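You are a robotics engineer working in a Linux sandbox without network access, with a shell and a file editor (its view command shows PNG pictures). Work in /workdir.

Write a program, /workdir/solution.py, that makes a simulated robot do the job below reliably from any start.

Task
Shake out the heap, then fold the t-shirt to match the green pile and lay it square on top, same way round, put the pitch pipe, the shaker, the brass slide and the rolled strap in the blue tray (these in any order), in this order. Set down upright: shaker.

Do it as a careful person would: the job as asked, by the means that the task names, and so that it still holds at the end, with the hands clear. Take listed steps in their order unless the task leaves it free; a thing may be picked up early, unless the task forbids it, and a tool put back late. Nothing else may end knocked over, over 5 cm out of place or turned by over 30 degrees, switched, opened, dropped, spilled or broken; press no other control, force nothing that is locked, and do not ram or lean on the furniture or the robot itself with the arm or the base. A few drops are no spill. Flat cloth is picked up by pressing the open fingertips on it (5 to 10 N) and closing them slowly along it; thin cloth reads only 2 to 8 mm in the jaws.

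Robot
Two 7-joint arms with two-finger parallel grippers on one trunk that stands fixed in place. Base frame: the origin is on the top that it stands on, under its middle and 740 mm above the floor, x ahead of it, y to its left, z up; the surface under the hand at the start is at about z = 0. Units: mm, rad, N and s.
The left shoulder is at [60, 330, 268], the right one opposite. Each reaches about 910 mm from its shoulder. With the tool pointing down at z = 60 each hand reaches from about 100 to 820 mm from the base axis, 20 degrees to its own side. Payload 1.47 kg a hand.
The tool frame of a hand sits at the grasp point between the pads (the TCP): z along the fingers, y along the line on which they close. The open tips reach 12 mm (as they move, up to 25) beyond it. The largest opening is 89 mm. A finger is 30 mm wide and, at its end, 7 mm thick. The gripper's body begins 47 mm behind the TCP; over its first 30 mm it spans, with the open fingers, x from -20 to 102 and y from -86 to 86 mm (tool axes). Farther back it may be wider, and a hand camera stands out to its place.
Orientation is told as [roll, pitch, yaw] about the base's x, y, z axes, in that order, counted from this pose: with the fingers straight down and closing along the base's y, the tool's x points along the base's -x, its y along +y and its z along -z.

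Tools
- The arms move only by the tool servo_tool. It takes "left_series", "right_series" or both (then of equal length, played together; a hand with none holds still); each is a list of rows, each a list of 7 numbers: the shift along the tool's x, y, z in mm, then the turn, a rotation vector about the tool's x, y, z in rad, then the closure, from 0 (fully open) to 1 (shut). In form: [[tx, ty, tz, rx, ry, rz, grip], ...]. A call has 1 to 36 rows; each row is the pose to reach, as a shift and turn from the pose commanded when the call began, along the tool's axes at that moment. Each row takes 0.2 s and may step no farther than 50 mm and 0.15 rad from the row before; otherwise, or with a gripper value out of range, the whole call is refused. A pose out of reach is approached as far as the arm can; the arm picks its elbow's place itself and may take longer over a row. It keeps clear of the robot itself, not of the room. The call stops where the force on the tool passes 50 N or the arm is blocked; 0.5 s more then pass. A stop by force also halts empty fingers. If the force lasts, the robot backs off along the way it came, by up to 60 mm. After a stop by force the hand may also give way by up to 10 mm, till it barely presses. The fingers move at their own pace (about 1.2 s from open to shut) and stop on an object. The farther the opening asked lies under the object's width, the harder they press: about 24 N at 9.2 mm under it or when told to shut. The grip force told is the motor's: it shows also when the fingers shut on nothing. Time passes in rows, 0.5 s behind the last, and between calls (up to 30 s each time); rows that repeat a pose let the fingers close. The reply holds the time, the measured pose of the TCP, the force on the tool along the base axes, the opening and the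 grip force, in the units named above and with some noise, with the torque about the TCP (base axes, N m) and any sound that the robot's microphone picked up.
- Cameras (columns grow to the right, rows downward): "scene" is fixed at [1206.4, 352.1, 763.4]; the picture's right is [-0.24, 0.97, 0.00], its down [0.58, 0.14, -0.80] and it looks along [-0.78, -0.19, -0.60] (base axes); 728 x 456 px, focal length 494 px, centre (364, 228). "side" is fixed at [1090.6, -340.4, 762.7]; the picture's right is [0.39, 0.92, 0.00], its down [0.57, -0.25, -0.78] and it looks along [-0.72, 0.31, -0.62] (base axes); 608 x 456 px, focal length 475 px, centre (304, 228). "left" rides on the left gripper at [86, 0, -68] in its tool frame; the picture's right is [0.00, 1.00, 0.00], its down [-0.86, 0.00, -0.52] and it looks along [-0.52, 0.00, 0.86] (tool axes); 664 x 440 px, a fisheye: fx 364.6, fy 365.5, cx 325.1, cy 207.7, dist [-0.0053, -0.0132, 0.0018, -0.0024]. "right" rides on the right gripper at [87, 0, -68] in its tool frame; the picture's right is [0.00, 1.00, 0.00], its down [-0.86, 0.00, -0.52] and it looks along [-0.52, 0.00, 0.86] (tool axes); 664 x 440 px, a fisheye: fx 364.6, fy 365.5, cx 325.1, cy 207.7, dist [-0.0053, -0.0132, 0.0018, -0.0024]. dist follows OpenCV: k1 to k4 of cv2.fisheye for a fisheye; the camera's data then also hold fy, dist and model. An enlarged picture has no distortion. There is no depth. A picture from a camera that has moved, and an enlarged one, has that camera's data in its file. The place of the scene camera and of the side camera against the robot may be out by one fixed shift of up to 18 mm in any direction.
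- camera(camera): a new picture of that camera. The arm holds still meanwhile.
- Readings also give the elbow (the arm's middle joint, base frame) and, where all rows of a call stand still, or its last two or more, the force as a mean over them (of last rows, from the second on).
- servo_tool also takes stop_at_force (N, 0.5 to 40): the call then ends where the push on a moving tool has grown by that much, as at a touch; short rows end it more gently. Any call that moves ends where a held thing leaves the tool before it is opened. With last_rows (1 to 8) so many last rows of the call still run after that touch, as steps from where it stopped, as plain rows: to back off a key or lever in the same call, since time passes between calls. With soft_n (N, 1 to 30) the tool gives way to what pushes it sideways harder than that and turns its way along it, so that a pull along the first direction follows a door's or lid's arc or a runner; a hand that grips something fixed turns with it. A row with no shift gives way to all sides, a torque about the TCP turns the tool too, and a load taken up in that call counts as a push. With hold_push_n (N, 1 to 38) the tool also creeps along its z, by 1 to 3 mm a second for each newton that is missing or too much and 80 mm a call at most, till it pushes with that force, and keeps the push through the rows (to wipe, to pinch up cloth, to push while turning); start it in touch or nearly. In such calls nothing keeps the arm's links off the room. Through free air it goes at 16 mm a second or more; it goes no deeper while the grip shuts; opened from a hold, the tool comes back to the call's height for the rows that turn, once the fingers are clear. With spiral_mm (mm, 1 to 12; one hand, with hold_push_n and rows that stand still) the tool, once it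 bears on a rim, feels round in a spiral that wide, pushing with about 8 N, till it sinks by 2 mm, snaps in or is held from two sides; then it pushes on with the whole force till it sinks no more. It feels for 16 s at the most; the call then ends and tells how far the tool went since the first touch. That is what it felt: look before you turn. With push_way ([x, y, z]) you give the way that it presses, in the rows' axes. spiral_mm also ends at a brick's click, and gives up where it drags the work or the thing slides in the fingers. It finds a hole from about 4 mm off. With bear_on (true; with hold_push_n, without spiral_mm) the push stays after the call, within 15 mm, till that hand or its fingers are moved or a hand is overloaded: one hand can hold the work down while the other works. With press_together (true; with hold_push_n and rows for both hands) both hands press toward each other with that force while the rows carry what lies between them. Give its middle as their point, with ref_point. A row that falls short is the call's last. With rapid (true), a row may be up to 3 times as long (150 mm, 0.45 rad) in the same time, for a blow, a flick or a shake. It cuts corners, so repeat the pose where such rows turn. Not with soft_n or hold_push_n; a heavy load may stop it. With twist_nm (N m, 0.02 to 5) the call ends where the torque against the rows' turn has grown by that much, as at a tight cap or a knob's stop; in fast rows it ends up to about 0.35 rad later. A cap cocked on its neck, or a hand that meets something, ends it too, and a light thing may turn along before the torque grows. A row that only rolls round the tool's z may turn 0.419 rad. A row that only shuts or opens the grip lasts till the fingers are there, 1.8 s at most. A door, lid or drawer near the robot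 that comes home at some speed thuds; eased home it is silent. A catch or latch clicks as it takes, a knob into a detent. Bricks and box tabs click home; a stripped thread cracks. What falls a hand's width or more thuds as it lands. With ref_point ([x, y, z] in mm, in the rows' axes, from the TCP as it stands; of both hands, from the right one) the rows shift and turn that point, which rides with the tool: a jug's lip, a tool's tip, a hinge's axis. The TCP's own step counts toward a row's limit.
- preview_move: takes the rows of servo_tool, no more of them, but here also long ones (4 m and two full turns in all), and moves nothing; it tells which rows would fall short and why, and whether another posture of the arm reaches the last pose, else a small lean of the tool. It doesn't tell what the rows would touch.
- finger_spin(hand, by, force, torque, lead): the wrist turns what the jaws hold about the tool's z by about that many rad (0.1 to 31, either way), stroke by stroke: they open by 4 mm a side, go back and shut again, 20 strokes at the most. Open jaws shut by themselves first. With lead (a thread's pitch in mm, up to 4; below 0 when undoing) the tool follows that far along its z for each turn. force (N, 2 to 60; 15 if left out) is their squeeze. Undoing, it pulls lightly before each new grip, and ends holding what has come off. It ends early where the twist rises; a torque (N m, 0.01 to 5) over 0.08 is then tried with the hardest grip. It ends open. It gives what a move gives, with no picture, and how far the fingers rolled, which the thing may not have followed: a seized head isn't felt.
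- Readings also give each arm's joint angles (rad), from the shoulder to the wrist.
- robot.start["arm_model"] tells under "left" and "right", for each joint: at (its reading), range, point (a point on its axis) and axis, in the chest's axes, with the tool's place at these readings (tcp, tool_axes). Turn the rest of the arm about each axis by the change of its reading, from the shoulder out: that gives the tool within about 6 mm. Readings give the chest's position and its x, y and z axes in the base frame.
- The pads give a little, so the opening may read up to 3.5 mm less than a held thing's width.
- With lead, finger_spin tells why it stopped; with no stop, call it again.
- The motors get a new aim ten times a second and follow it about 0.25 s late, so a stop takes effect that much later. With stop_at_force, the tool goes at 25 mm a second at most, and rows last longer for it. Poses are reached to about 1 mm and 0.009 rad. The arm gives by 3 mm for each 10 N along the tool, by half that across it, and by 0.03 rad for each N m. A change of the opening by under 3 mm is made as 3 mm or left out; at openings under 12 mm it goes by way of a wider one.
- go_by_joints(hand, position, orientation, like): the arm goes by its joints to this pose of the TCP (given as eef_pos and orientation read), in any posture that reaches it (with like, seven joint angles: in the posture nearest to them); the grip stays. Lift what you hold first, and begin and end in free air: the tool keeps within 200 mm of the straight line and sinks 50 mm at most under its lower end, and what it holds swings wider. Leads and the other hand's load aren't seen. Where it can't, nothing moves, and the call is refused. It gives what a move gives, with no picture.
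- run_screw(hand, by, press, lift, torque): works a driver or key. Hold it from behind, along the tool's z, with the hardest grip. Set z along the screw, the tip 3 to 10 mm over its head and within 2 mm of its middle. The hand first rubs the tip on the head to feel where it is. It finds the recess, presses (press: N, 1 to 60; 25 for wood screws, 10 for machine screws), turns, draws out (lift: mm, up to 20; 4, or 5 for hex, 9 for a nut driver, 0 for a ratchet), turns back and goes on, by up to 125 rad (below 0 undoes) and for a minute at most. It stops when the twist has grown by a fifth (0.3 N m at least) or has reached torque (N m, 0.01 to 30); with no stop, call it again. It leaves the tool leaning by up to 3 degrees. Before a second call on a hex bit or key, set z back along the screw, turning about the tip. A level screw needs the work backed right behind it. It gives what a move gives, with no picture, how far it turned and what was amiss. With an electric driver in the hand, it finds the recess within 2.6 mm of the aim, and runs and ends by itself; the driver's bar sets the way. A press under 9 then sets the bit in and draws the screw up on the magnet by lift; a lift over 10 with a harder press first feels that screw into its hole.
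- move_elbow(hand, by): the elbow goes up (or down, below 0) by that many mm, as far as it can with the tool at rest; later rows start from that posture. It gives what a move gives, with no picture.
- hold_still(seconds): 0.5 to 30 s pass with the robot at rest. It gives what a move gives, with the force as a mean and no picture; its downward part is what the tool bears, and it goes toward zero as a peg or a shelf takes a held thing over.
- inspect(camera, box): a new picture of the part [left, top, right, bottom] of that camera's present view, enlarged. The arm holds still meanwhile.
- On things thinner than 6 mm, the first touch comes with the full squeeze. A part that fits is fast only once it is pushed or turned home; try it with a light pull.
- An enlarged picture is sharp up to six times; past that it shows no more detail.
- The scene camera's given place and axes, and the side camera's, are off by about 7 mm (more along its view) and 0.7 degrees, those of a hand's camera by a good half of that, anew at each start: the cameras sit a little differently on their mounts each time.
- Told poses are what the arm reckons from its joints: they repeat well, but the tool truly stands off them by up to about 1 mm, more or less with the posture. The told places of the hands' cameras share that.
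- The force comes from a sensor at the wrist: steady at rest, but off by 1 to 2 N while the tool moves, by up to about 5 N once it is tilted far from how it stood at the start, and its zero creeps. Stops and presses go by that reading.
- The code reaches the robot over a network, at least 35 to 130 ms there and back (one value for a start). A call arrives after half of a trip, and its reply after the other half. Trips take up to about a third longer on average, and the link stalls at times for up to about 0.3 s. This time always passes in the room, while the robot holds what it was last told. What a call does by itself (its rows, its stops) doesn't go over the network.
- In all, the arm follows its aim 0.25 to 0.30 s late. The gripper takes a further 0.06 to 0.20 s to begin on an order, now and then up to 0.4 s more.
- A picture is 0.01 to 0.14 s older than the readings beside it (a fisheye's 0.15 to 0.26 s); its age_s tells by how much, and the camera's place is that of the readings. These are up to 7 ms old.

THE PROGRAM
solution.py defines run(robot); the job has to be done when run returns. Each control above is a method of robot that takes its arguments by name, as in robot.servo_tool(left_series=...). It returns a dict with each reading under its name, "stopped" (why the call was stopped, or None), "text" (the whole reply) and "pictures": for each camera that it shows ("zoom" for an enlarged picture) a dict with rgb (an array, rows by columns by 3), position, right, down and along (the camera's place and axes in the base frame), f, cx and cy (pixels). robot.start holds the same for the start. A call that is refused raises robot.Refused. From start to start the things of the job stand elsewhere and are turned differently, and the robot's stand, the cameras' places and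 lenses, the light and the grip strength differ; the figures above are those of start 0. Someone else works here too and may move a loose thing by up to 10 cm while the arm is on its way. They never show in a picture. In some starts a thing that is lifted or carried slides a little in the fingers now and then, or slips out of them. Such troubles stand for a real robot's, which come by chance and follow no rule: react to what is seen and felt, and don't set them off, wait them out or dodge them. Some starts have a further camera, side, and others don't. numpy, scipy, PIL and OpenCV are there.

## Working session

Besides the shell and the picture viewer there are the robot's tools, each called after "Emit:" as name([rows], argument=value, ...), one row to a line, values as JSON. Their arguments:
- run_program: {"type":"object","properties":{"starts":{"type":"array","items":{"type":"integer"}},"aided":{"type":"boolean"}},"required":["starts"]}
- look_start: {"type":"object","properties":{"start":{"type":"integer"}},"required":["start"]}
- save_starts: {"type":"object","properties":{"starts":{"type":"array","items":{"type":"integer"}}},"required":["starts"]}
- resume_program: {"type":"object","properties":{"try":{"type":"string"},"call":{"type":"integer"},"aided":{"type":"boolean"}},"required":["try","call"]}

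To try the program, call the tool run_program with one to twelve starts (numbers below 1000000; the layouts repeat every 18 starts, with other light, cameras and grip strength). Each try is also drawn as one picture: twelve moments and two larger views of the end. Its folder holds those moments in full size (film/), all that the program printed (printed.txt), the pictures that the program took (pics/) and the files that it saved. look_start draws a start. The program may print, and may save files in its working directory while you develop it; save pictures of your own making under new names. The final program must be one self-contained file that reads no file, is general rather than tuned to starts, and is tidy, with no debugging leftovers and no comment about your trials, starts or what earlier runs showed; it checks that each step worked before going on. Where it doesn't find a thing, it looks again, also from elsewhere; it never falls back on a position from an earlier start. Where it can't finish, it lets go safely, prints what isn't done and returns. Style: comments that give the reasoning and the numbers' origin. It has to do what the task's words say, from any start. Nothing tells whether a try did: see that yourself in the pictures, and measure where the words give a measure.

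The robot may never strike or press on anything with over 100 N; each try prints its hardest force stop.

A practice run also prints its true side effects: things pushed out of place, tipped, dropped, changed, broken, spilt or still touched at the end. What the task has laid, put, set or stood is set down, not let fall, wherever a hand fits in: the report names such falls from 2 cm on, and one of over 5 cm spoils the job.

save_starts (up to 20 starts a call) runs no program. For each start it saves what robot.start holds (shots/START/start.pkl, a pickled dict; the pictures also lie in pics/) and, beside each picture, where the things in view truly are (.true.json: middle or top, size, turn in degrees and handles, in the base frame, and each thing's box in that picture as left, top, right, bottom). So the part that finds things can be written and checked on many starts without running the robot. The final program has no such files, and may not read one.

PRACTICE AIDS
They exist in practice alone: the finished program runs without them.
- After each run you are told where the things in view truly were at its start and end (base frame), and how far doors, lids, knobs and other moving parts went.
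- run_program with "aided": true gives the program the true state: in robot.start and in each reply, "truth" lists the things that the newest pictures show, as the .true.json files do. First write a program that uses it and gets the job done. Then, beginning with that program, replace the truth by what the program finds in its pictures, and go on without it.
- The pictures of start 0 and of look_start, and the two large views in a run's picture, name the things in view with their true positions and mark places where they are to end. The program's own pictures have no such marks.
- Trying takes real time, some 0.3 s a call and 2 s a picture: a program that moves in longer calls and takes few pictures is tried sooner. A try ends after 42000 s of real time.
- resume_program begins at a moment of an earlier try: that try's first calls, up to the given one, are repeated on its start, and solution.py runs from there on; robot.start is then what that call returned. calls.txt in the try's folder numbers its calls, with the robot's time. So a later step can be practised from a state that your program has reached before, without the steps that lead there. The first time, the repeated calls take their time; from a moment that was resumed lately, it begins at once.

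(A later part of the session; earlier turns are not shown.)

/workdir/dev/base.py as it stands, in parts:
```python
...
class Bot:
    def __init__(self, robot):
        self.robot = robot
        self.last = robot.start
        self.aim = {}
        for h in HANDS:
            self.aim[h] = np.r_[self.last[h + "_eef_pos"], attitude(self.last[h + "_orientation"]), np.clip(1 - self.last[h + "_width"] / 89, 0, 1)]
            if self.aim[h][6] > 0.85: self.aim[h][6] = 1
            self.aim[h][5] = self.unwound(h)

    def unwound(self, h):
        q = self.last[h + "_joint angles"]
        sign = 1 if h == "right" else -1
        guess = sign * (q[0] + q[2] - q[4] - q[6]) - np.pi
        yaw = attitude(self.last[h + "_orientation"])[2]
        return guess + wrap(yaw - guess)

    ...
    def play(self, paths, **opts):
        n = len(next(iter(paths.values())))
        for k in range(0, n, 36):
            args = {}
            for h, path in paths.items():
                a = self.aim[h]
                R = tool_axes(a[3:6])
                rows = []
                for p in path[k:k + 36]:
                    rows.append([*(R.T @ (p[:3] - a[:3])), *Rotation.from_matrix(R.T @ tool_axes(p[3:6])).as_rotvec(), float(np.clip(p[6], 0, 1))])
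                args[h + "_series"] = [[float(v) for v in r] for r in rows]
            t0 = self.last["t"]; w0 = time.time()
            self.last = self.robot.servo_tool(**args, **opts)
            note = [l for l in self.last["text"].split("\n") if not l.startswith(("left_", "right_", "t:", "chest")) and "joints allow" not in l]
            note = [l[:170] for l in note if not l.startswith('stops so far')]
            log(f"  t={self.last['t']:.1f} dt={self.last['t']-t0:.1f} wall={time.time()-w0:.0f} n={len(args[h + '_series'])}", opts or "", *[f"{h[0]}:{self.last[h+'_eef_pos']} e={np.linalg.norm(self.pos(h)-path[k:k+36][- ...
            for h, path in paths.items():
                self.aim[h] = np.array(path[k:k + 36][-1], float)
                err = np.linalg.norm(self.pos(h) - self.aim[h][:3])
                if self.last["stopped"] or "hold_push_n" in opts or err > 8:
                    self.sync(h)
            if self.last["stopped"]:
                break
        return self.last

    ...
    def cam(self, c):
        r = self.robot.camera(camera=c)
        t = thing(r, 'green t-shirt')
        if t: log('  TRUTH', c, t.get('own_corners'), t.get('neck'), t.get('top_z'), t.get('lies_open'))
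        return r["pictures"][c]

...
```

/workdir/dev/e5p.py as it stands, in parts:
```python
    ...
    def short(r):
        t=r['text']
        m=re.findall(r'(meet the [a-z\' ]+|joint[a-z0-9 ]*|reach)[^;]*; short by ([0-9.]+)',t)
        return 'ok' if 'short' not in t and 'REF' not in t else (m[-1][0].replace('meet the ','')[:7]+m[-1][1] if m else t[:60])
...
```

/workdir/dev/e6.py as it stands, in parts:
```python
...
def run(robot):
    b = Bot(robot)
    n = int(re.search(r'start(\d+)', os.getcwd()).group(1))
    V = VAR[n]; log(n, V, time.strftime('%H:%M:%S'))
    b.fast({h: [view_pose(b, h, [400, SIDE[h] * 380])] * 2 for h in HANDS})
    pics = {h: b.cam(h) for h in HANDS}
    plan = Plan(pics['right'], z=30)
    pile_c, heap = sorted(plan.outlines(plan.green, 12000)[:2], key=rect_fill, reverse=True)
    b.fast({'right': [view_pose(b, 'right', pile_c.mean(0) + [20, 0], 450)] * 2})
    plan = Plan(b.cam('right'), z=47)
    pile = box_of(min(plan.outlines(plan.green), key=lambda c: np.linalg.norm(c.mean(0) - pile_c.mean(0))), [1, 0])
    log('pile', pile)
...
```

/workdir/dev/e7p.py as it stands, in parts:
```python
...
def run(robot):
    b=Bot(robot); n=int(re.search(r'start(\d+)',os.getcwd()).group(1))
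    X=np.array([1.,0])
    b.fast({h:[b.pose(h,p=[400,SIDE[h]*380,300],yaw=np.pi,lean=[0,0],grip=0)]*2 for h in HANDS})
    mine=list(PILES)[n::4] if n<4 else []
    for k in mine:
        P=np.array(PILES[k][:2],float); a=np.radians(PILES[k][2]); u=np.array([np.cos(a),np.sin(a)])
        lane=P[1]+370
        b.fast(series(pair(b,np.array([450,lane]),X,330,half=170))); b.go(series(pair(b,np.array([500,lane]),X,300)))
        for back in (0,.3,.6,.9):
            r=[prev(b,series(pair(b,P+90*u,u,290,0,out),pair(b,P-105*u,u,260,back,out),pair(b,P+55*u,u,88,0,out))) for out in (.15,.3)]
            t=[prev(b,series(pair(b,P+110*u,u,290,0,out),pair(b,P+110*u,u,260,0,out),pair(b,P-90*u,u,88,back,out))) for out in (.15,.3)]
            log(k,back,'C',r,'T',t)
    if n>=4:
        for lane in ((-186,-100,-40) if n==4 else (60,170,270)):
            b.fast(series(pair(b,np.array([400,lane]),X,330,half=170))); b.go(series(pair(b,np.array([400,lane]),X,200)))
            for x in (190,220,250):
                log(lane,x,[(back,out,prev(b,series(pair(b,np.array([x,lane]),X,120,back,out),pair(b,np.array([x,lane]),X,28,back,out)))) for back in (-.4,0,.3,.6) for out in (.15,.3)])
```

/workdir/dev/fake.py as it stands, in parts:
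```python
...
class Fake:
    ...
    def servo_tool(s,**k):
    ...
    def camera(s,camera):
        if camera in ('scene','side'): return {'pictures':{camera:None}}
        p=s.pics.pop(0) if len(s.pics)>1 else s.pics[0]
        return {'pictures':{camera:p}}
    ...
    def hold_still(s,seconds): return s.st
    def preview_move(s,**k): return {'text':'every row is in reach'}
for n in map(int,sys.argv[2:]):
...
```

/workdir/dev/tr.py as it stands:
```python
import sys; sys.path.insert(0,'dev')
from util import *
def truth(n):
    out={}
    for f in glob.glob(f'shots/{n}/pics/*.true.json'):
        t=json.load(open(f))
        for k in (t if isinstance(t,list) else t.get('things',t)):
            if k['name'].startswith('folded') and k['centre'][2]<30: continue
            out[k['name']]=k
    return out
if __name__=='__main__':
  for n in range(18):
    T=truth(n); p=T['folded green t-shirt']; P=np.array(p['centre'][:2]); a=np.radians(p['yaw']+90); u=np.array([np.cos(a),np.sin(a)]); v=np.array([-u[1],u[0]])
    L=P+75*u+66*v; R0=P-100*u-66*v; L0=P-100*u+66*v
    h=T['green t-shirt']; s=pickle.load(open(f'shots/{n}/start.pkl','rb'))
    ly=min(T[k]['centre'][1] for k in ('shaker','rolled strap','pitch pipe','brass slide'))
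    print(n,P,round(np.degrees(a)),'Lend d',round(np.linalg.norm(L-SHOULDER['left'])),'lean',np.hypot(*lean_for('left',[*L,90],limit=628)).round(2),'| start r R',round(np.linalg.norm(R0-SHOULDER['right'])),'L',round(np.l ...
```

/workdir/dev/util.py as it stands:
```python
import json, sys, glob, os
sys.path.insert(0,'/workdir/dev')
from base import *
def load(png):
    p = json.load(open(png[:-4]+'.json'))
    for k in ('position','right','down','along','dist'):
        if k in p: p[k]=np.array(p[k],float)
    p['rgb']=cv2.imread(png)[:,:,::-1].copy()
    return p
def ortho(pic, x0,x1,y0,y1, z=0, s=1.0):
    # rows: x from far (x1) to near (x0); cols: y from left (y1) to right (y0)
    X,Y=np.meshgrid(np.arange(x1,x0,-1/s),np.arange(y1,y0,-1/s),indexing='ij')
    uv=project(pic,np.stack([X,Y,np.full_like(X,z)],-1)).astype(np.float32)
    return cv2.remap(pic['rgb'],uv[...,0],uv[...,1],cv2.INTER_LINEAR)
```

View /workdir/viz/m1.png

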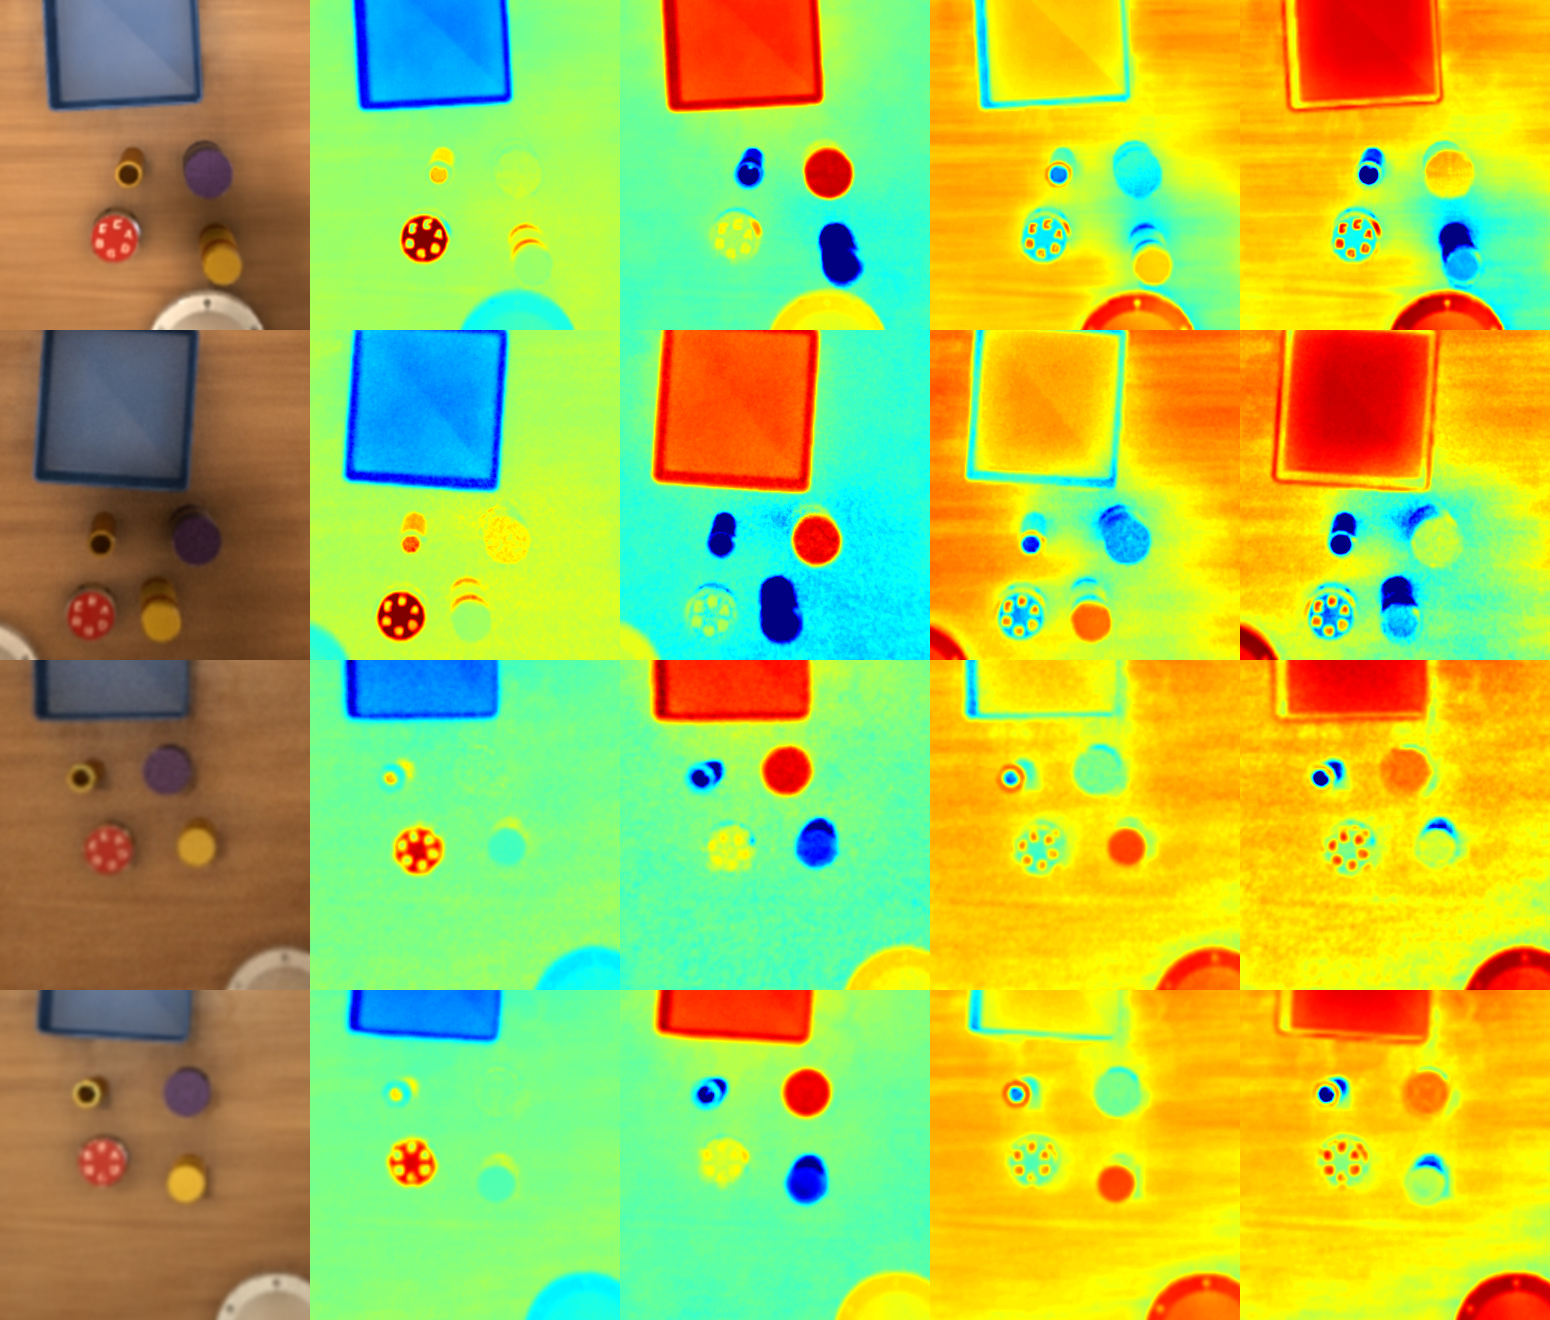

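```bash
mkdir -p /workdir/src; cd /workdir/src; cat > a_core.py <<'E'
"""Shake out a t-shirt, fold it onto its pile, and put four small things in the tray.

All places come from the hand cameras. Their pictures are redrawn as plans seen from straight
above, so that outlines can be measured in the base frame. Units: mm, rad, N.
"""
import os, re, time  #D
from collections import namedtuple

import cv2
import numpy as np
from scipy.spatial.transform import Rotation

HANDS = ("left", "right")
SIDE = {"left": 1, "right": -1}
AHEAD = np.array([1.0, 0.0])
# From the robot's description and its arm model.
SHOULDER = {"left": np.array([60.0, 330.0]), "right": np.array([60.0, -330.0])}
SHOULDER_Z = 268.0
WRIST_BACK, WRIST_ASIDE = 247.0, 76.0  # the wrist's place behind and beside the TCP
ARM_SPAN = 622.0                       # shoulder to wrist, just short of a stretched elbow
FULL_OPENING = 89.0
FINGER_HALF_WIDTH = 15.0
TOOL_DOWN = np.diag([-1.0, 1.0, -1.0])


class Trouble(Exception):
    """A step did not work."""


def log(*a):  #D
    with open('log.txt', 'a') as f: print(*a, file=f)  #D
np.set_printoptions(precision=2, suppress=True, linewidth=200)  #D
START = int((re.search(r'start(\d+)', os.getcwd()) or [0, 0])[1])  #D
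# ---------------------------------------------------------------- plane geometry

Box = namedtuple("Box", "centre axis length width")


def unit(v):
    return np.asarray(v, float) / (np.linalg.norm(v) + 1e-9)


def perp(v):
    return np.array([-v[1], v[0]])


def heading(v):
    return np.arctan2(v[1], v[0])


def way_of(angle):
    return np.array([np.cos(angle), np.sin(angle)])


def wrap(angle):
    return (angle + np.pi) % (2 * np.pi) - np.pi


def distance(a, b):
    return np.linalg.norm(np.subtract(a, b), axis=-1)


def area(outline):
    return cv2.contourArea(np.float32(outline))


def resample(outline):
    """Points 2 mm apart, running anticlockwise: the inside lies to their left."""
    if cv2.contourArea(np.float32(outline), True) < 0:
        outline = outline[::-1]
    p = np.vstack([outline, outline[:1]])
    run = np.r_[0, np.cumsum(distance(p[1:], p[:-1]))]
    at = np.arange(0, run[-1], 2.0)
    return np.c_[np.interp(at, run, p[:, 0]), np.interp(at, run, p[:, 1])]


def box_along(outline, axis):
    u, v = outline @ axis, outline @ perp(axis)
    centre = (u.max() + u.min()) / 2 * axis + (v.max() + v.min()) / 2 * perp(axis)
    return Box(centre, axis, np.ptp(u), np.ptp(v))


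def box_of(outline, near=AHEAD):
    """The smallest rectangle round an outline, with its axis as near to `near` as may be."""
    angle = np.radians(cv2.minAreaRect(np.float32(outline))[2])
    return box_along(outline, max((way_of(angle + k * np.pi / 2) for k in range(4)), key=lambda a: a @ near))


def box_fill(outline):
    box = box_of(outline)
    return area(outline) / (box.length * box.width)


def box_corners(box, margin=0.0):
    u, v = (box.length / 2 + margin) * box.axis, (box.width / 2 + margin) * perp(box.axis)
    return box.centre + np.array([u + v, v - u, -u - v, u - v])


def to_box(box, xy):
    return (np.asarray(xy) - box.centre) @ np.array([box.axis, perp(box.axis)]).T


def from_box(box, u, v):
    return box.centre + u * box.axis + v * perp(box.axis)


def outside_box(box, xy):
    """How far points lie outside a box; below zero inside it."""
    return (np.abs(to_box(box, xy)) - [box.length / 2, box.width / 2]).max(-1)


# ---------------------------------------------------------------- pictures

def project(pic, points):
    """Pixels of points of the base frame in a hand camera's fisheye picture."""
    d = np.asarray(points, float) - pic["position"]
    x, y, z = d @ pic["right"], d @ pic["down"], d @ pic["along"]
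    r = np.hypot(x, y) + 1e-9
    t = np.arctan2(r, z)
    scale = t * np.polyval([*pic["dist"][::-1], 1], t * t) / r
    return np.stack([pic["cx"] + pic["f"] * x * scale, pic["cy"] + pic["fy"] * y * scale], -1)


class Plan:
    """A picture redrawn from straight above, true for what lies on the level z.

    Rows run along x and columns along y; `span` is (x from, x to, y from, y to).
    """

    def __init__(self, pic, z, span=(60, 800, -850, 850), mm=2.0):
        self.eye, self.z, self.mm = np.asarray(pic["position"], float), z, mm
        self.origin = np.array([span[0], span[2]], float)
        x, y = np.meshgrid(np.arange(span[0], span[1], mm), np.arange(span[2], span[3], mm), indexing="ij")
        u, v = np.moveaxis(project(pic, np.dstack([x, y, np.full(x.shape, z)])).astype(np.float32), -1, 0)
        rows, columns = pic["rgb"].shape[:2]
        self.seen = (u > 1) & (u < columns - 2) & (v > 1) & (v < rows - 2)
        self.rgb = cv2.remap(cv2.GaussianBlur(np.float32(pic["rgb"]), (0, 0), 0.7), u, v, cv2.INTER_LINEAR)
        r, g, b = np.moveaxis(self.rgb, -1, 0)
        # Wood, fingers and print all hold more red than green, the tray more blue.
        self.green = self.seen & (g > 1.05 * r + 2) & (g > 1.2 * b + 2)

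    def on_level(self, points):
        """Where points in space show in this plan."""
        d = np.asarray(points, float) - self.eye
        return self.eye[:2] + d[..., :2] * (self.z - self.eye[2]) / d[..., 2:]

    def fill(self, polygon):
        cells = np.round((polygon - self.origin)[:, ::-1] / self.mm).astype(np.int32)
        return cv2.fillPoly(np.zeros(self.seen.shape, np.uint8), [cells], 1) > 0

    def outlines(self, mask, least):
        """Outlines of the mask's patches of over `least` mm2, the largest first."""
        kernel = np.ones((3, 3), np.uint8)
        mask = cv2.morphologyEx(cv2.morphologyEx(np.uint8(mask), cv2.MORPH_OPEN, kernel), cv2.MORPH_CLOSE, kernel)
        found = [c[:, 0, ::-1] * self.mm + self.origin
                 for c in cv2.findContours(mask, cv2.RETR_EXTERNAL, cv2.CHAIN_APPROX_NONE)[0]]
        return sorted((resample(c) for c in found if area(c) > least), key=area, reverse=True)


def sketch(name, plan, lines=(), points=()):  #D
    k = plan.mm  #D
    im = np.clip(cv2.resize(plan.rgb[:, :, ::-1], None, fx=k, fy=k, interpolation=cv2.INTER_CUBIC) * 1.2, 0, 255).astype(np.uint8)  #D
    cell = lambda xy: np.round((np.asarray(xy) - plan.origin)[..., ::-1] + k / 2).astype(np.int32)  #D
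    for l in lines: cv2.polylines(im, [cell(l)], True, (0, 255, 255), 1)  #D
    for p in points: cv2.circle(im, tuple(int(v) for v in cell(p)), 4, (0, 0, 255), -1)  #D
    sketch.n = getattr(sketch, 'n', 0) + 1  #D
    cv2.imwrite(f'k{sketch.n:02d}_{name}.jpg', im[::-1, ::-1])  #D
    log('SKETCH', sketch.n, name, plan.origin, im.shape[:2], time.strftime('%H:%M:%S'))  #D
# ---------------------------------------------------------------- arms
# A pose is [x, y, z, lean x, lean y, yaw, closure]. The tool is turned by the yaw about the
# vertical and then tilted so that the fingers point the way of the lean, by the lean's length.

def other(hand):
    return "left" if hand == "right" else "right"


def closure(opening):
    return 1 - opening / FULL_OPENING


def tip_depth(opening):
    """How far the tips reach past the TCP: they swing on an arc, from 25 mm to 12 when open."""
    return 25 - 13 * (max(opening - 25, 0) / 64) ** 2


def tool_axes(pose):
    tilt = Rotation.from_rotvec([pose[4], -pose[3], 0])
    return (tilt * Rotation.from_rotvec([0, 0, pose[5]])).as_matrix() @ TOOL_DOWN


def lean_and_yaw(orientation):
    axes = Rotation.from_euler("xyz", orientation).as_matrix() @ TOOL_DOWN
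    lean = unit(axes[:2, 2]) * np.arccos(np.clip(-axes[2, 2], -1, 1))
    upright = Rotation.from_rotvec([-lean[1], lean[0], 0]).as_matrix() @ axes @ TOOL_DOWN
    return np.r_[lean, heading(upright[:2, 0])]


def yaw_for(hand, xy, camera_way):
    """The yaw that puts the camera on that side of the tool, the fingers closing across it.

    The last joint turns 350 degrees, centred on the camera pointing away from the shoulder.
    """
    middle = heading(np.asarray(xy[:2]) - SHOULDER[hand]) - np.pi
    return middle + wrap(heading(-np.asarray(camera_way)) - middle)


def lean_to_reach(hand, point, way=None, lean=(0, 0), span=ARM_SPAN):
    """`lean`, and as little more along `way` as brings the wrist within the arm's span."""
    out = unit(np.asarray(point[:2]) - SHOULDER[hand])
    way = out if way is None else way * np.copysign(1, way @ out)
    leans = np.asarray(lean) + np.arange(0, 1.3, 0.02)[:, None] * way
    tilt = np.linalg.norm(leans, axis=1, keepdims=True) + 1e-9
    fingers = np.hstack([leans / tilt * np.sin(tilt), -np.cos(tilt)])
    wrist = np.asarray(point[:3]) - WRIST_BACK * fingers - np.r_[SHOULDER[hand], SHOULDER_Z]
    along = (wrist * fingers).sum(1)
    reach = np.hypot(along, distance(wrist, along[:, None] * fingers) - WRIST_ASIDE)
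    return leans[np.argmax(reach <= max(span, reach.min()))]


def lean_at(hand, point, way=None, span=ARM_SPAN):
    """A lean that reaches the point: outward far off, inward where the arm would fold up."""
    out = np.asarray(point[:2]) - SHOULDER[hand]
    # Folded to its joint limits, the arm keeps an upright tool about 180 mm from its own axis.
    cramped = 190 - np.linalg.norm(out)
    if cramped < 0:
        return lean_to_reach(hand, point, way, span=span)
    way = unit(out) if way is None else way * np.copysign(1, way @ out)
    return -way * min(0.6, cramped / 150 / max(0.5, way @ unit(out)))


def make_pose(hand, point, camera_way, opening=0.0, lean=None):
    lean = lean_at(hand, point) if lean is None else lean
    return np.r_[point, lean, yaw_for(hand, point, camera_way), closure(opening)]


def moved(pose, by=(0, 0), up=0.0, opening=None):
    pose = pose + np.r_[by, up, 0, 0, 0, 0]
    if opening is not None:
        pose[6] = closure(opening)
    return pose


def in_turn(*stations):
    """From poses of the hands at each station to each hand's list of poses."""
    return {hand: [station[hand] for station in stations] for hand in stations[0]}


class Arms:
    """Moves the hands through poses of the base frame."""

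    def __init__(self, robot):
        self.robot, self.reply, self.aim = robot, robot.start, {}
        for hand in HANDS:
            # A reading gives the yaw within a turn only; the vertical joints tell which turn.
            q = self.reply[hand + "_joint angles"]
            yaw = -SIDE[hand] * (q[0] + q[2] - q[4] - q[6]) - np.pi
            self.aim[hand] = np.r_[np.zeros(5), yaw, closure(self.opening(hand))]
            self.read_pose(hand)

    def opening(self, hand):
        return self.reply[hand + "_width"]

    def upward_force(self, hand):
        return self.reply[hand + "_force"][2]

    def read_pose(self, hand):
        aim = self.aim[hand]
        aim[:3] = self.reply[hand + "_eef_pos"]
        aim[3:6] += wrap(lean_and_yaw(self.reply[hand + "_orientation"]) - aim[3:6])

    def paths(self, goals, step=45.0, turn=0.14):
        """Straight runs through each hand's goals, cut into rows that keep the hands in step."""
        paths = {hand: [self.aim[hand]] for hand in goals}
        for station in zip(*(np.atleast_2d(poses) for poses in goals.values())):
            changes = [goal - path[-1] for goal, path in zip(station, paths.values())]
            rows = max(max(np.linalg.norm(d[:3]) / step, (np.hypot(d[3], d[4]) + abs(d[5])) / turn, 1) for d in changes)
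            shares = np.linspace(0, 1, int(np.ceil(rows)) + 1)[1:, None]
            for change, path in zip(changes, paths.values()):
                path.extend(path[-1] + shares * change)
        return {hand: path[1:] for hand, path in paths.items()}

    def series(self, paths):
        arguments = {}
        for hand, path in paths.items():
            start, back = self.aim[hand], tool_axes(self.aim[hand]).T
            arguments[hand + "_series"] = [
                np.r_[back @ (pose[:3] - start[:3]), Rotation.from_matrix(back @ tool_axes(pose)).as_rotvec(),
                      np.clip(pose[6], 0, 1)].tolist() for pose in path]
        return arguments

    def play(self, paths, **options):
        """Runs the rows; returns why they were stopped, or None."""
        for first in range(0, len(next(iter(paths.values()))), 36):
            part = {hand: path[first:first + 36] for hand, path in paths.items()}
            t0, w0 = self.reply['t'], time.time()  #D
            self.reply = self.robot.servo_tool(**self.series(part), **options)
            r = self.reply  #D
            note = [l[:190] for l in r["text"].split("\n") if not l.startswith(("left_", "right_", "t:", "chest", "stops so far")) and "joints allow" not in l]  #D
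            log(f"  t={r['t']:.1f} dt={r['t']-t0:.1f} wall={time.time()-w0:.0f} n={len(next(iter(part.values())))}", options or "", *[f"{h[0]}:{r[h+'_eef_pos']} e={distance(r[h+'_eef_pos'], p[-1][:3]):.0f} F{r[h+'_force']} w={self.opening(h)}" for h, p in part.items()], *note)  #D
            for hand, path in part.items():
                self.aim[hand] = path[-1].copy()
                # Pressing makes the arm give by a few mm; more than that means it fell short.
                if self.reply["stopped"] or distance(self.reply[hand + "_eef_pos"], path[-1][:3]) > 9:
                    self.read_pose(hand)
            if self.reply["stopped"]:
                return self.reply["stopped"]
        return None

    def go(self, goals, step=45.0, turn=0.14, **options):
        stopped = self.play(self.paths(goals, step, turn), **options)
        if stopped:
            raise Trouble("a move was stopped: " + str(stopped))

    def hurry(self, goals):
        self.go(goals, step=110, turn=0.35, rapid=True)

    def feel(self, goals, step, force):
        """Goes toward the goals till the tool meets that force; tells whether it did."""
        return bool(self.play(self.paths(goals, step), stop_at_force=force))

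    def grip(self, hands, opening):
        self.go({hand: moved(self.aim[hand], opening=opening) for hand in hands})

    def can_reach(self, goals):
        paths = self.paths(goals, step=150, turn=0.6)
        try:
            return "every row is in reach" in self.robot.preview_move(**self.series(paths))["text"]
        except self.robot.Refused:
            return False

    def travel(self, goals, clear=170):
        """Up over all that stands on the table and on through the goals; an idle hand stands aside."""
        count = len(next(iter(goals.values())))
        route = {}
        for hand in HANDS:
            aside = make_pose(hand, [330, SIDE[hand] * 580, 380], AHEAD, FULL_OPENING)
            risen = moved(self.aim[hand], up=max(clear - self.aim[hand][2], 0))
            route[hand] = [risen, *goals.get(hand, [aside] * count)]
        self.hurry(route)

    def picture(self, hand):
        r = self.robot.camera(camera=hand)  #D
        self.truth = {t['name']: t for t in r.get('truth') or []}  #D
        t = self.truth.get('green t-shirt')  #D
        if t: log('  TRUTH', t.get('own_corners'), t.get('neck'), t.get('top_z'), t.get('lies_open'))  #D
        return r["pictures"][hand]  #D
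        return self.robot.camera(camera=hand)["pictures"][hand]

    def look(self, xy, height, hand=None):
        """A picture from that height over the place, or from as near to it as the arm gets."""
        hand = hand or ("left" if xy[1] > 0 else "right")
        # The pose is given twice, as rapid rows cut corners and the picture lags the readings.
        self.travel({hand: [view_pose(hand, xy, height)] * 2})
        return self.picture(hand)


def view_pose(hand, xy, height):
    """The camera is tilted 0.54 rad toward the fingers; a lean of 0.37 has it look nearly straight
    down, from 56 mm ahead of the TCP and 94 mm above it."""
    point = np.array([xy[0] - 56, xy[1], height - 94.0])
    while distance(lean_to_reach(hand, point, lean=(0.37, 0)), (0.37, 0)) > 0.25:
        point[:2] += 10 * unit(SHOULDER[hand] - point[:2])
    return make_pose(hand, point, AHEAD, FULL_OPENING, lean_to_reach(hand, point, lean=(0.37, 0)))


E
cat > c_things.py <<'E'
# ---------------------------------------------------------------- the small things

# All four are upright cylinders. Sizes are as measured; `face` is the width of the coloured top
# where only the top bears the colour. `slot` is the place in the tray, along and across it: two
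# rows, each with a wide and a narrow thing, set so that the fingers fit beside them.
Kind = namedtuple("Kind", "name colour diameter height face slot")
KINDS = (Kind("pitch pipe", "red", 52, 17, 46, (36, 24)),
         Kind("brass slide", "yellow", 25, 50, None, (36, -42)),
         Kind("rolled strap", "purple", 46, 40, 46, (-36, 29)),
         Kind("shaker", "yellow", 36, 52, None, (-36, -37)))
TRAY_RIM, TRAY_FLOOR = 36.0, 4.0
BASE_PLATE = 66.0  # radius of an arm's foot
# `lying` is the way of a fallen thing's axis, and None for one that stands.
Thing = namedtuple("Thing", "kind xy lying")
AROUND = np.array([way_of(a) for a in np.linspace(0, 2 * np.pi, 24, endpoint=False)])


def colour_masks(plan):
    """Colours are judged against the wood's, which takes out the light and the colour cast."""
    r, g, b = np.moveaxis(np.log(plan.rgb + 6), -1, 0)
    wood = plan.seen & (r - b > 0.35) & (r - g > 0.1) & (g > np.log(40))
    if not wood.any():
        raise Trouble("the table is not in the picture")
    reddish, bluish = r - g - np.median((r - g)[wood]), b - g - np.median((b - g)[wood])
    masks = {"red": (reddish > 0.3) & (bluish > -0.15),
             "yellow": bluish < -0.3,
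             "purple": (bluish > 0.55) & (reddish > -0.27),
             "blue": (bluish > 0.5) & (reddish < -0.4)}
    return {colour: mask & plan.seen for colour, mask in masks.items()}


def rims(kind, xy, lying, floor):
    """Points on the edges that bound a thing's colour."""
    radius = kind.diameter / 2
    if lying is not None:
        ring = np.c_[AROUND[:, :1] * perp(lying), AROUND[:, 1] + 1] * radius
        return np.vstack([ring + np.r_[xy + end * kind.height / 2 * lying, floor] for end in (1, -1)])
    top = np.c_[xy + AROUND * (kind.face or kind.diameter) / 2, np.full(len(AROUND), floor + kind.height)]
    return top if kind.face else np.vstack([top, top - [0, 0, kind.height]])


def fit_thing(plan, outline, kind, lying, floor):
    """Shifts a model till it reaches as far as the outline in all directions; gives the misfit too."""
    extent, xy = (outline @ AROUND.T).max(0), outline.mean(0)
    for _ in range(5):
        gap = extent - (plan.on_level(rims(kind, xy, lying, floor)) @ AROUND.T).max(0)
        xy = xy + 1.8 * gap @ AROUND / len(AROUND)
    # Blur and the colour threshold widen or narrow an outline evenly, so that counts for half.
    return np.hypot(gap.std(), gap.mean() / 2), Thing(kind, xy, lying)


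def find_things(pic, tray=None):
    """The tray, as the rectangle of its rim, and the things by name, as far as the picture shows them."""
    y = pic["position"][1]
    plan = Plan(pic, TRAY_RIM, (60, 640, y - 380, y + 380), mm=1.0)
    masks = colour_masks(plan)
    rim_of_view = ~cv2.erode(np.uint8(plan.seen), np.ones((7, 7), np.uint8)).astype(bool)
    for outline in plan.outlines(masks["blue"], 12000):
        hull = cv2.convexHull(np.float32(outline))[:, 0]
        if box_fill(hull) > 0.93 and not (plan.fill(hull) & rim_of_view).any():
            tray = box_of(hull)
            break
    things = {}
    for kind in KINDS:
        fits = []
        for outline in plan.outlines(masks[kind.colour], 200)[:6]:
            inside = tray is not None and outside_box(tray, outline.mean(0)) < 0
            # The two tall things may have been knocked over.
            for lying in [None, *([] if kind.face else AROUND[:12])]:
                misfit, thing = fit_thing(plan, outline, kind, lying, TRAY_FLOOR * inside)
                fits.append((misfit + 0.5 * (lying is not None), thing))
        misfit, thing = min(fits, key=lambda fit: fit[0], default=(np.inf, None))
        log('   see', kind.name, round(misfit, 1), thing and thing[1:], sorted(round(f[0], 1) for f in fits)[:4])  #D
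        if misfit < 3.0:
            things[kind.name] = thing
    sketch('things', plan, [plan.on_level(rims(*t, 0)) for t in things.values()] + ([box_corners(tray)] if tray else []))  #D
    return tray, things


def survey_things(arms, hand, about):
    """Looks from one place after another till the tray and all four things have been seen."""
    tray, things = None, {}
    for shift, height in (((0, 0), 450), ((-40, 110), 430), ((-40, -110), 430), ((40, 0), 620)):
        tray, seen = find_things(arms.look(about + shift, height, hand), tray)
        for k, t in seen.items(): log('   err', k, k in arms.truth and t.xy - arms.truth[k]['centre'][:2], k in arms.truth and arms.truth[k]['tilt'])  #D
        if tray and 'lesson box' in arms.truth: log('   err tray', tray.centre - arms.truth['lesson box']['top'][:2], tray[1:])  #D
        things = {**seen, **things}
        if tray and len(things) == len(KINDS):
            break
    if tray is None:
        raise Trouble("the tray was not found")
    return tray, things


def footprint(thing):
    """Radius and height of the room that a thing takes."""
    kind = thing.kind
    if thing.lying is None:
        return kind.diameter / 2, kind.height
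    return np.hypot(kind.diameter, kind.height) / 2, kind.diameter


def clearance(pose, things, tray):
    """The least room between the hand, on its way down to the pose, and what stands about."""
    opening = (1 - pose[6]) * FULL_OPENING
    # Fingers are 7 mm thick at the tip and widen toward their links; the camera's bracket reaches
    # 102 mm to the side, 47 mm behind the TCP.
    points = [(x, side * (opening / 2 + out * thick), tip_depth(opening) - back)
              for back, thick in ((0, 7), (15, 10), (30, 13), (45, 22), (60, 36))
              for x in (-FINGER_HALF_WIDTH, 0, FINGER_HALF_WIDTH) for side in (1, -1) for out in (0, 1)]
    points += [(x, y, -47) for x in (50, 75, 102) for y in (-20, 0, 20)]
    points = pose[:3] + np.array(points) @ tool_axes(pose).T
    xy, z = points[:, :2], points[:, 2]
    rooms = [np.maximum(np.abs(outside_box(tray, xy) + 2) - 2, z - TRAY_RIM)]
    rooms += [distance(xy, foot) - BASE_PLATE for foot in SHOULDER.values()]
    for thing in things:
        radius, height = footprint(thing)
        rooms.append(np.maximum(distance(xy, thing.xy) - radius, z - height - TRAY_FLOOR))
    return np.min(rooms)


def grasp_pose(hand, thing, camera_way, tilt):
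    """Open fingers round a thing. They tilt in their own plane only, so they still meet it flat."""
    kind = thing.kind
    # Tips 28 mm under the top hold a thing above its middle and stay clear of the tray's rim.
    tips = max(footprint(thing)[1] - 28, 4) + FINGER_HALF_WIDTH * np.sin(abs(tilt))
    pose = make_pose(hand, [*thing.xy, 0], camera_way, kind.diameter + 17, tilt * camera_way)
    pose[:3] = np.r_[thing.xy, tips + 10] - (tip_depth(kind.diameter) - 10) * tool_axes(pose)[:, 2]
    return pose


def plan_grasp(arms, hand, things, names, tray):
    """The named thing and the grasp with the most room that the arm can reach."""
    options = []
    for name in names:
        thing, rest = things[name], [t for t in things.values() if t.kind.name != name]
        for camera_way in AROUND if thing.lying is None else (thing.lying, -thing.lying):
            for tilt in (0, -0.2, -0.35, 0.3):
                pose = grasp_pose(hand, thing, camera_way, tilt)
                # Over 10 mm of room is enough; then an upright hand and a short way to the tray count.
                worth = (min(clearance(pose, rest, tray), 10) - 8 * abs(tilt) + camera_way @ tray.axis
                         - distance(thing.xy, tray.centre) / 40)
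                options.append((worth, thing, camera_way, tilt, pose))
    for worth, thing, camera_way, tilt, pose in sorted(options, key=lambda option: -option[0])[:80]:
        if arms.can_reach({hand: [moved(pose, up=100), pose]}):
            log('grasp', thing.kind.name, round(worth, 1), camera_way, tilt, round(clearance(pose, [t for t in things.values() if t is not thing], tray), 1))  #D
            return thing, camera_way, tilt
    raise Trouble("no way was found to take the " + names[0])


def pick_up(arms, hand, thing, camera_way, tilt, tray):
    """Takes the thing after a last look from just above it; returns the pose of the grasp."""
    kind = thing.kind
    arms.hurry({hand: [moved(grasp_pose(hand, thing, camera_way, tilt), up=100)] * 2})
    seen = find_things(arms.picture(hand), tray)[1].get(kind.name)
    if seen and kind.name in arms.truth: log('   errnear', kind.name, seen.xy - arms.truth[kind.name]['centre'][:2])  #D
    if seen is None or distance(seen.xy, thing.xy) > 12:
        raise Trouble("the " + kind.name + " has moved")
    pose = grasp_pose(hand, thing._replace(xy=seen.xy), camera_way, tilt)
    arms.go({hand: moved(pose, up=footprint(thing)[1] - pose[2] + 35)})
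    if arms.feel({hand: pose}, step=5, force=6):
        raise Trouble("the fingers met something beside the " + kind.name)
    arms.grip([hand], 0)
    if abs(arms.opening(hand) - kind.diameter) > 7:
        raise Trouble("the " + kind.name + " was missed")
    return arms.aim[hand].copy()


def set_in_tray(arms, hand, thing, grasp, rest, tray):
    """Carries the held thing low, so that it has not far to fall, and sets it down by touch."""
    kind = thing.kind
    slot = from_box(tray, *kind.slot)
    # Turning about the vertical alone keeps the thing upright, whatever the hand's tilt.
    turn = yaw_for(hand, slot, tray.axis) - grasp[5]
    spin = Rotation.from_rotvec([0, 0, turn]).as_matrix()[:2, :2]
    down = np.r_[slot + spin @ (grasp[:2] - thing.xy), grasp[2] + TRAY_FLOOR, spin @ grasp[3:5], grasp[5] + turn, 1]
    route = np.linspace(thing.xy, slot, 30)
    over = max([TRAY_RIM] + [footprint(t)[1] + TRAY_FLOOR for t in rest
                             if distance(route, t.xy).min() < footprint(t)[0] + kind.diameter / 2 + 14]) + 8
    arms.go({hand: [moved(grasp, up=over)] * 2 + [moved(down, up=over - TRAY_FLOOR)] * 2}, step=35)
    if arms.opening(hand) < kind.diameter - 7:
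        raise Trouble("the " + kind.name + " slipped out")
    touched = arms.feel({hand: moved(down, up=-5)}, step=3, force=3)
    log('   set', kind.name, touched, arms.aim[hand][2] - down[2])  #D
    arms.grip([hand], kind.diameter + 10)
    arms.go({hand: moved(arms.aim[hand], up=70)})


def fill_tray(arms, hand, about):
    """Puts the things in the tray one by one, with a new look each time; returns those left out."""
    for _ in range(3 * len(KINDS)):
        tray, things = survey_things(arms, hand, about)
        about = (tray.centre + np.mean([t.xy for t in things.values()] or [tray.centre], 0)) / 2 + [50, 0]
        left_out = [k.name for k in KINDS if k.name not in things or not stands_in(tray, things[k.name])]
        names = [name for name in left_out if name in things]
        if not names:
            break
        try:
            thing, camera_way, tilt = plan_grasp(arms, hand, things, names, tray)
            grasp = pick_up(arms, hand, thing, camera_way, tilt, tray)
            set_in_tray(arms, hand, thing, grasp, [t for t in things.values() if t is not thing], tray)
        except Trouble as trouble:
            print("Trying again:", trouble)
            log("TROUBLE", trouble)  #D
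            arms.grip([hand], 70)
    return left_out


def stands_in(tray, thing):
    upright = thing.lying is None or thing.kind.name != "shaker"
    return upright and outside_box(tray, thing.xy) < -thing.kind.diameter / 2 + 3


E
cat > t_things.py <<'E'
def run(robot):
    arms = Arms(robot)
    left = fill_tray(arms, 'left', np.array([380., 380]))
    log('LEFT OUT', left)
    print('left out', left)
E
cat > /tmp/t.py <<'E'
import sys; sys.path.insert(0,'/workdir/dev')
from tr import truth, load, glob
import os; os.makedirs('/tmp/w',exist_ok=True); os.chdir('/workdir')
fs=sorted(glob.glob('/workdir/runs/010_start*/pics/002_left.png')+glob.glob('/workdir/runs/006_start*/pics/002_left.png'))+['/workdir/runs/009_start1/pics/134_left.png','/workdir/runs/009_start16/pics/133_left.png']
Ts={n:truth(n) for n in range(18)}
os.chdir('/tmp/w')
exec(open('/workdir/src/a_core.py').read()+open('/workdir/src/c_things.py').read())
L=[]
def log(*a): L.append(a)
for f in fs:
    n=int(f.split('start')[1].split('/')[0]); T=Ts[n]; L.clear(); t0=time.time()
    tray,th=find_things(load(f))
    print(n,round(time.time()-t0,2),tray and (tray.centre-T['lesson box']['top'][:2]).round(),tray and (round(tray.length),round(tray.width)),[ (k[:3],(t.xy-T[k]['centre'][:2]).round().tolist(),'L' if t.lying is not None else '') for k,t in th.items()],[float(a[2]) for a in L if a[0]=='   see'])
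E
python3 /tmp/t.py
```

```text
0 0.09 [-5.  2.] (156, 146) [('pit', [-4.0, 2.0], ''), ('bra', [-84.0, -66.0], ''), ('rol', [-3.0, 3.0], ''), ('sha', [-4.0, 1.0], '')] [0.5, 2.7, 0.8, 0.8]
1 0.07 [-1. -1.] (156, 146) [('pit', [-1.0, -1.0], ''), ('bra', [-1.0, -0.0], ''), ('rol', [1.0, -0.0], ''), ('sha', [-1.0, -2.0], '')] [0.8, 1.3, 0.8, 0.6]
10 0.08 [1. 3.] (154, 145) [('pit', [4.0, 4.0], ''), ('bra', [2.0, 4.0], ''), ('rol', [4.0, 6.0], ''), ('sha', [2.0, 4.0], '')] [0.6, 1.3, 0.7, 0.7]
11 0.08 [ 3. -6.] (156, 146) [('pit', [4.0, -6.0], ''), ('bra', [-92.0, -102.0], ''), ('rol', [5.0, -4.0], ''), ('sha', [2.0, -5.0], '')] [0.7, 2.5, 0.7, 0.8]
12 0.08 [8. 6.] (158, 148) [('pit', [6.0, 10.0], ''), ('bra', [7.0, 8.0], ''), ('rol', [7.0, 9.0], ''), ('sha', [4.0, 8.0], '')] [0.8, 1.2, 0.7, 0.6]
16 0.08 [ 1. 10.] (156, 150) [('pit', [-1.0, 6.0], ''), ('bra', [-0.0, 6.0], ''), ('rol', [2.0, 10.0], ''), ('sha', [-1.0, 5.0], '')] [0.6, 1.2, 1.0, 0.9]
2 0.08 [5. 3.] (157, 148) [('pit', [5.0, 2.0], ''), ('bra', [5.0, 2.0], ''), ('rol', [6.0, 4.0], ''), ('sha', [3.0, 2.0], '')] [0.7, 1.3, 0.7, 0.7]
3 0.06 [ 4. -2.] (154, 146) [('pit', [7.0, -1.0], ''), ('bra', [6.0, -1.0], ''), ('rol', [8.0, -1.0], ''), ('sha', [6.0, 0.0], '')] [0.7, 1.5, 0.9, 1.0]
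4 0.06 [2. 7.] (156, 149) [('pit', [1.0, 6.0], ''), ('bra', [2.0, 7.0], ''), ('rol', [4.0, 5.0], ''), ('sha', [1.0, 6.0], '')] [0.6, 1.4, 0.7, 0.7]
5 0.08 [2. 4.] (157, 147) [('pit', [1.0, 4.0], ''), ('bra', [-62.0, -97.0], ''), ('rol', [3.0, 4.0], ''), ('sha', [0.0, 4.0], '')] [0.5, 2.6, 0.7, 0.7]
6 0.07 [6. 2.] (155, 146) [('pit', [7.0, 1.0], ''), ('bra', [-87.0, -56.0], ''), ('rol', [8.0, 4.0], ''), ('sha', [6.0, 2.0], '')] [0.6, 2.6, 0.8, 0.5]
7 0.06 [ -8. -14.] (151, 148) [('pit', [-7.0, -8.0], ''), ('bra', [-6.0, -8.0], ''), ('rol', [-4.0, -9.0], ''), ('sha', [-7.0, -5.0], '')] [1.3, 1.4, 0.9, 0.9]
0 0.07 [-5.  2.] (156, 146) [('pit', [-5.0, 2.0], ''), ('bra', [-4.0, 1.0], ''), ('rol', [-3.0, 3.0], ''), ('sha', [-5.0, 1.0], '')] [0.4, 1.5, 0.7, 0.9]
1 0.07 [-1. -0.] (156, 146) [('pit', [-1.0, 0.0], ''), ('bra', [-1.0, 0.0], ''), ('rol', [1.0, 0.0], ''), ('sha', [-1.0, -1.0], '')] [0.7, 1.3, 0.9, 0.8]
10 0.08 [1. 3.] (154, 145) [('pit', [4.0, 4.0], ''), ('bra', [2.0, 4.0], ''), ('rol', [4.0, 6.0], ''), ('sha', [2.0, 4.0], '')] [0.6, 1.3, 0.7, 0.7]
11 0.08 [ 3. -9.] (156, 146) [('pit', [3.0, -8.0], ''), ('bra', [-93.0, -104.0], ''), ('rol', [4.0, -6.0], ''), ('sha', [1.0, -7.0], '')] [0.4, 2.6, 0.7, 0.8]
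12 0.08 [8. 6.] (158, 148) [('pit', [6.0, 10.0], ''), ('bra', [7.0, 8.0], ''), ('rol', [7.0, 9.0], ''), ('sha', [4.0, 8.0], '')] [0.8, 1.2, 0.7, 0.6]
16 0.07 [ 1. 10.] (156, 150) [('pit', [-1.0, 6.0], ''), ('bra', [-0.0, 6.0], ''), ('rol', [2.0, 10.0], ''), ('sha', [-1.0, 5.0], '')] [0.6, 1.2, 1.0, 0.9]
2 0.08 [5. 3.] (157, 148) [('pit', [5.0, 2.0], ''), ('bra', [5.0, 2.0], ''), ('rol', [6.0, 4.0], ''), ('sha', [3.0, 2.0], '')] [0.7, 1.3, 0.7, 0.7]
3 0.07 [ 4. -1.] (155, 146) [('pit', [7.0, 1.0], ''), ('bra', [-81.0, -93.0], ''), ('rol', [8.0, 1.0], ''), ('sha', [6.0, 3.0], '')] [0.6, 2.5, 0.8, 0.9]
4 0.07 [2. 6.] (157, 148) [('pit', [1.0, 6.0], ''), ('bra', [2.0, 7.0], ''), ('rol', [4.0, 5.0], ''), ('sha', [1.0, 5.0], '')] [0.6, 1.3, 0.5, 0.8]
5 0.08 [2. 4.] (157, 147) [('pit', [2.0, 4.0], ''), ('bra', [-62.0, -97.0], ''), ('rol', [3.0, 4.0], ''), ('sha', [1.0, 5.0], '')] [0.6, 2.6, 0.7, 0.6]
7 0.07 [ -4. -12.] (151, 149) [('pit', [-4.0, -5.0], ''), ('bra', [-4.0, -6.0], ''), ('rol', [-2.0, -7.0], ''), ('sha', [-4.0, -3.0], '')] [0.9, 1.4, 0.9, 1.0]
9 0.07 [-3.  4.] (156, 146) [('pit', [-1.0, 2.0], ''), ('bra', [-111.0, -64.0], ''), ('rol', [-1.0, 5.0], ''), ('sha', [-2.0, 4.0], '')] [0.6, 2.6, 0.7, 0.7]
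1 0.07 None None [('pit', [-4.0, -1.0], ''), ('bra', [-4.0, -2.0], ''), ('rol', [-2.0, -2.0], ''), ('sha', [-3.0, -3.0], '')] [0.4, 0.9, 0.5, 0.6]
16 0.07 [0. 4.] (158, 149) [('pit', [-3.0, 4.0], ''), ('bra', [-1.0, 3.0], ''), ('rol', [1.0, 4.0], ''), ('sha', [-3.0, 2.0], '')] [0.6, 0.6, 0.7, 0.4]
```

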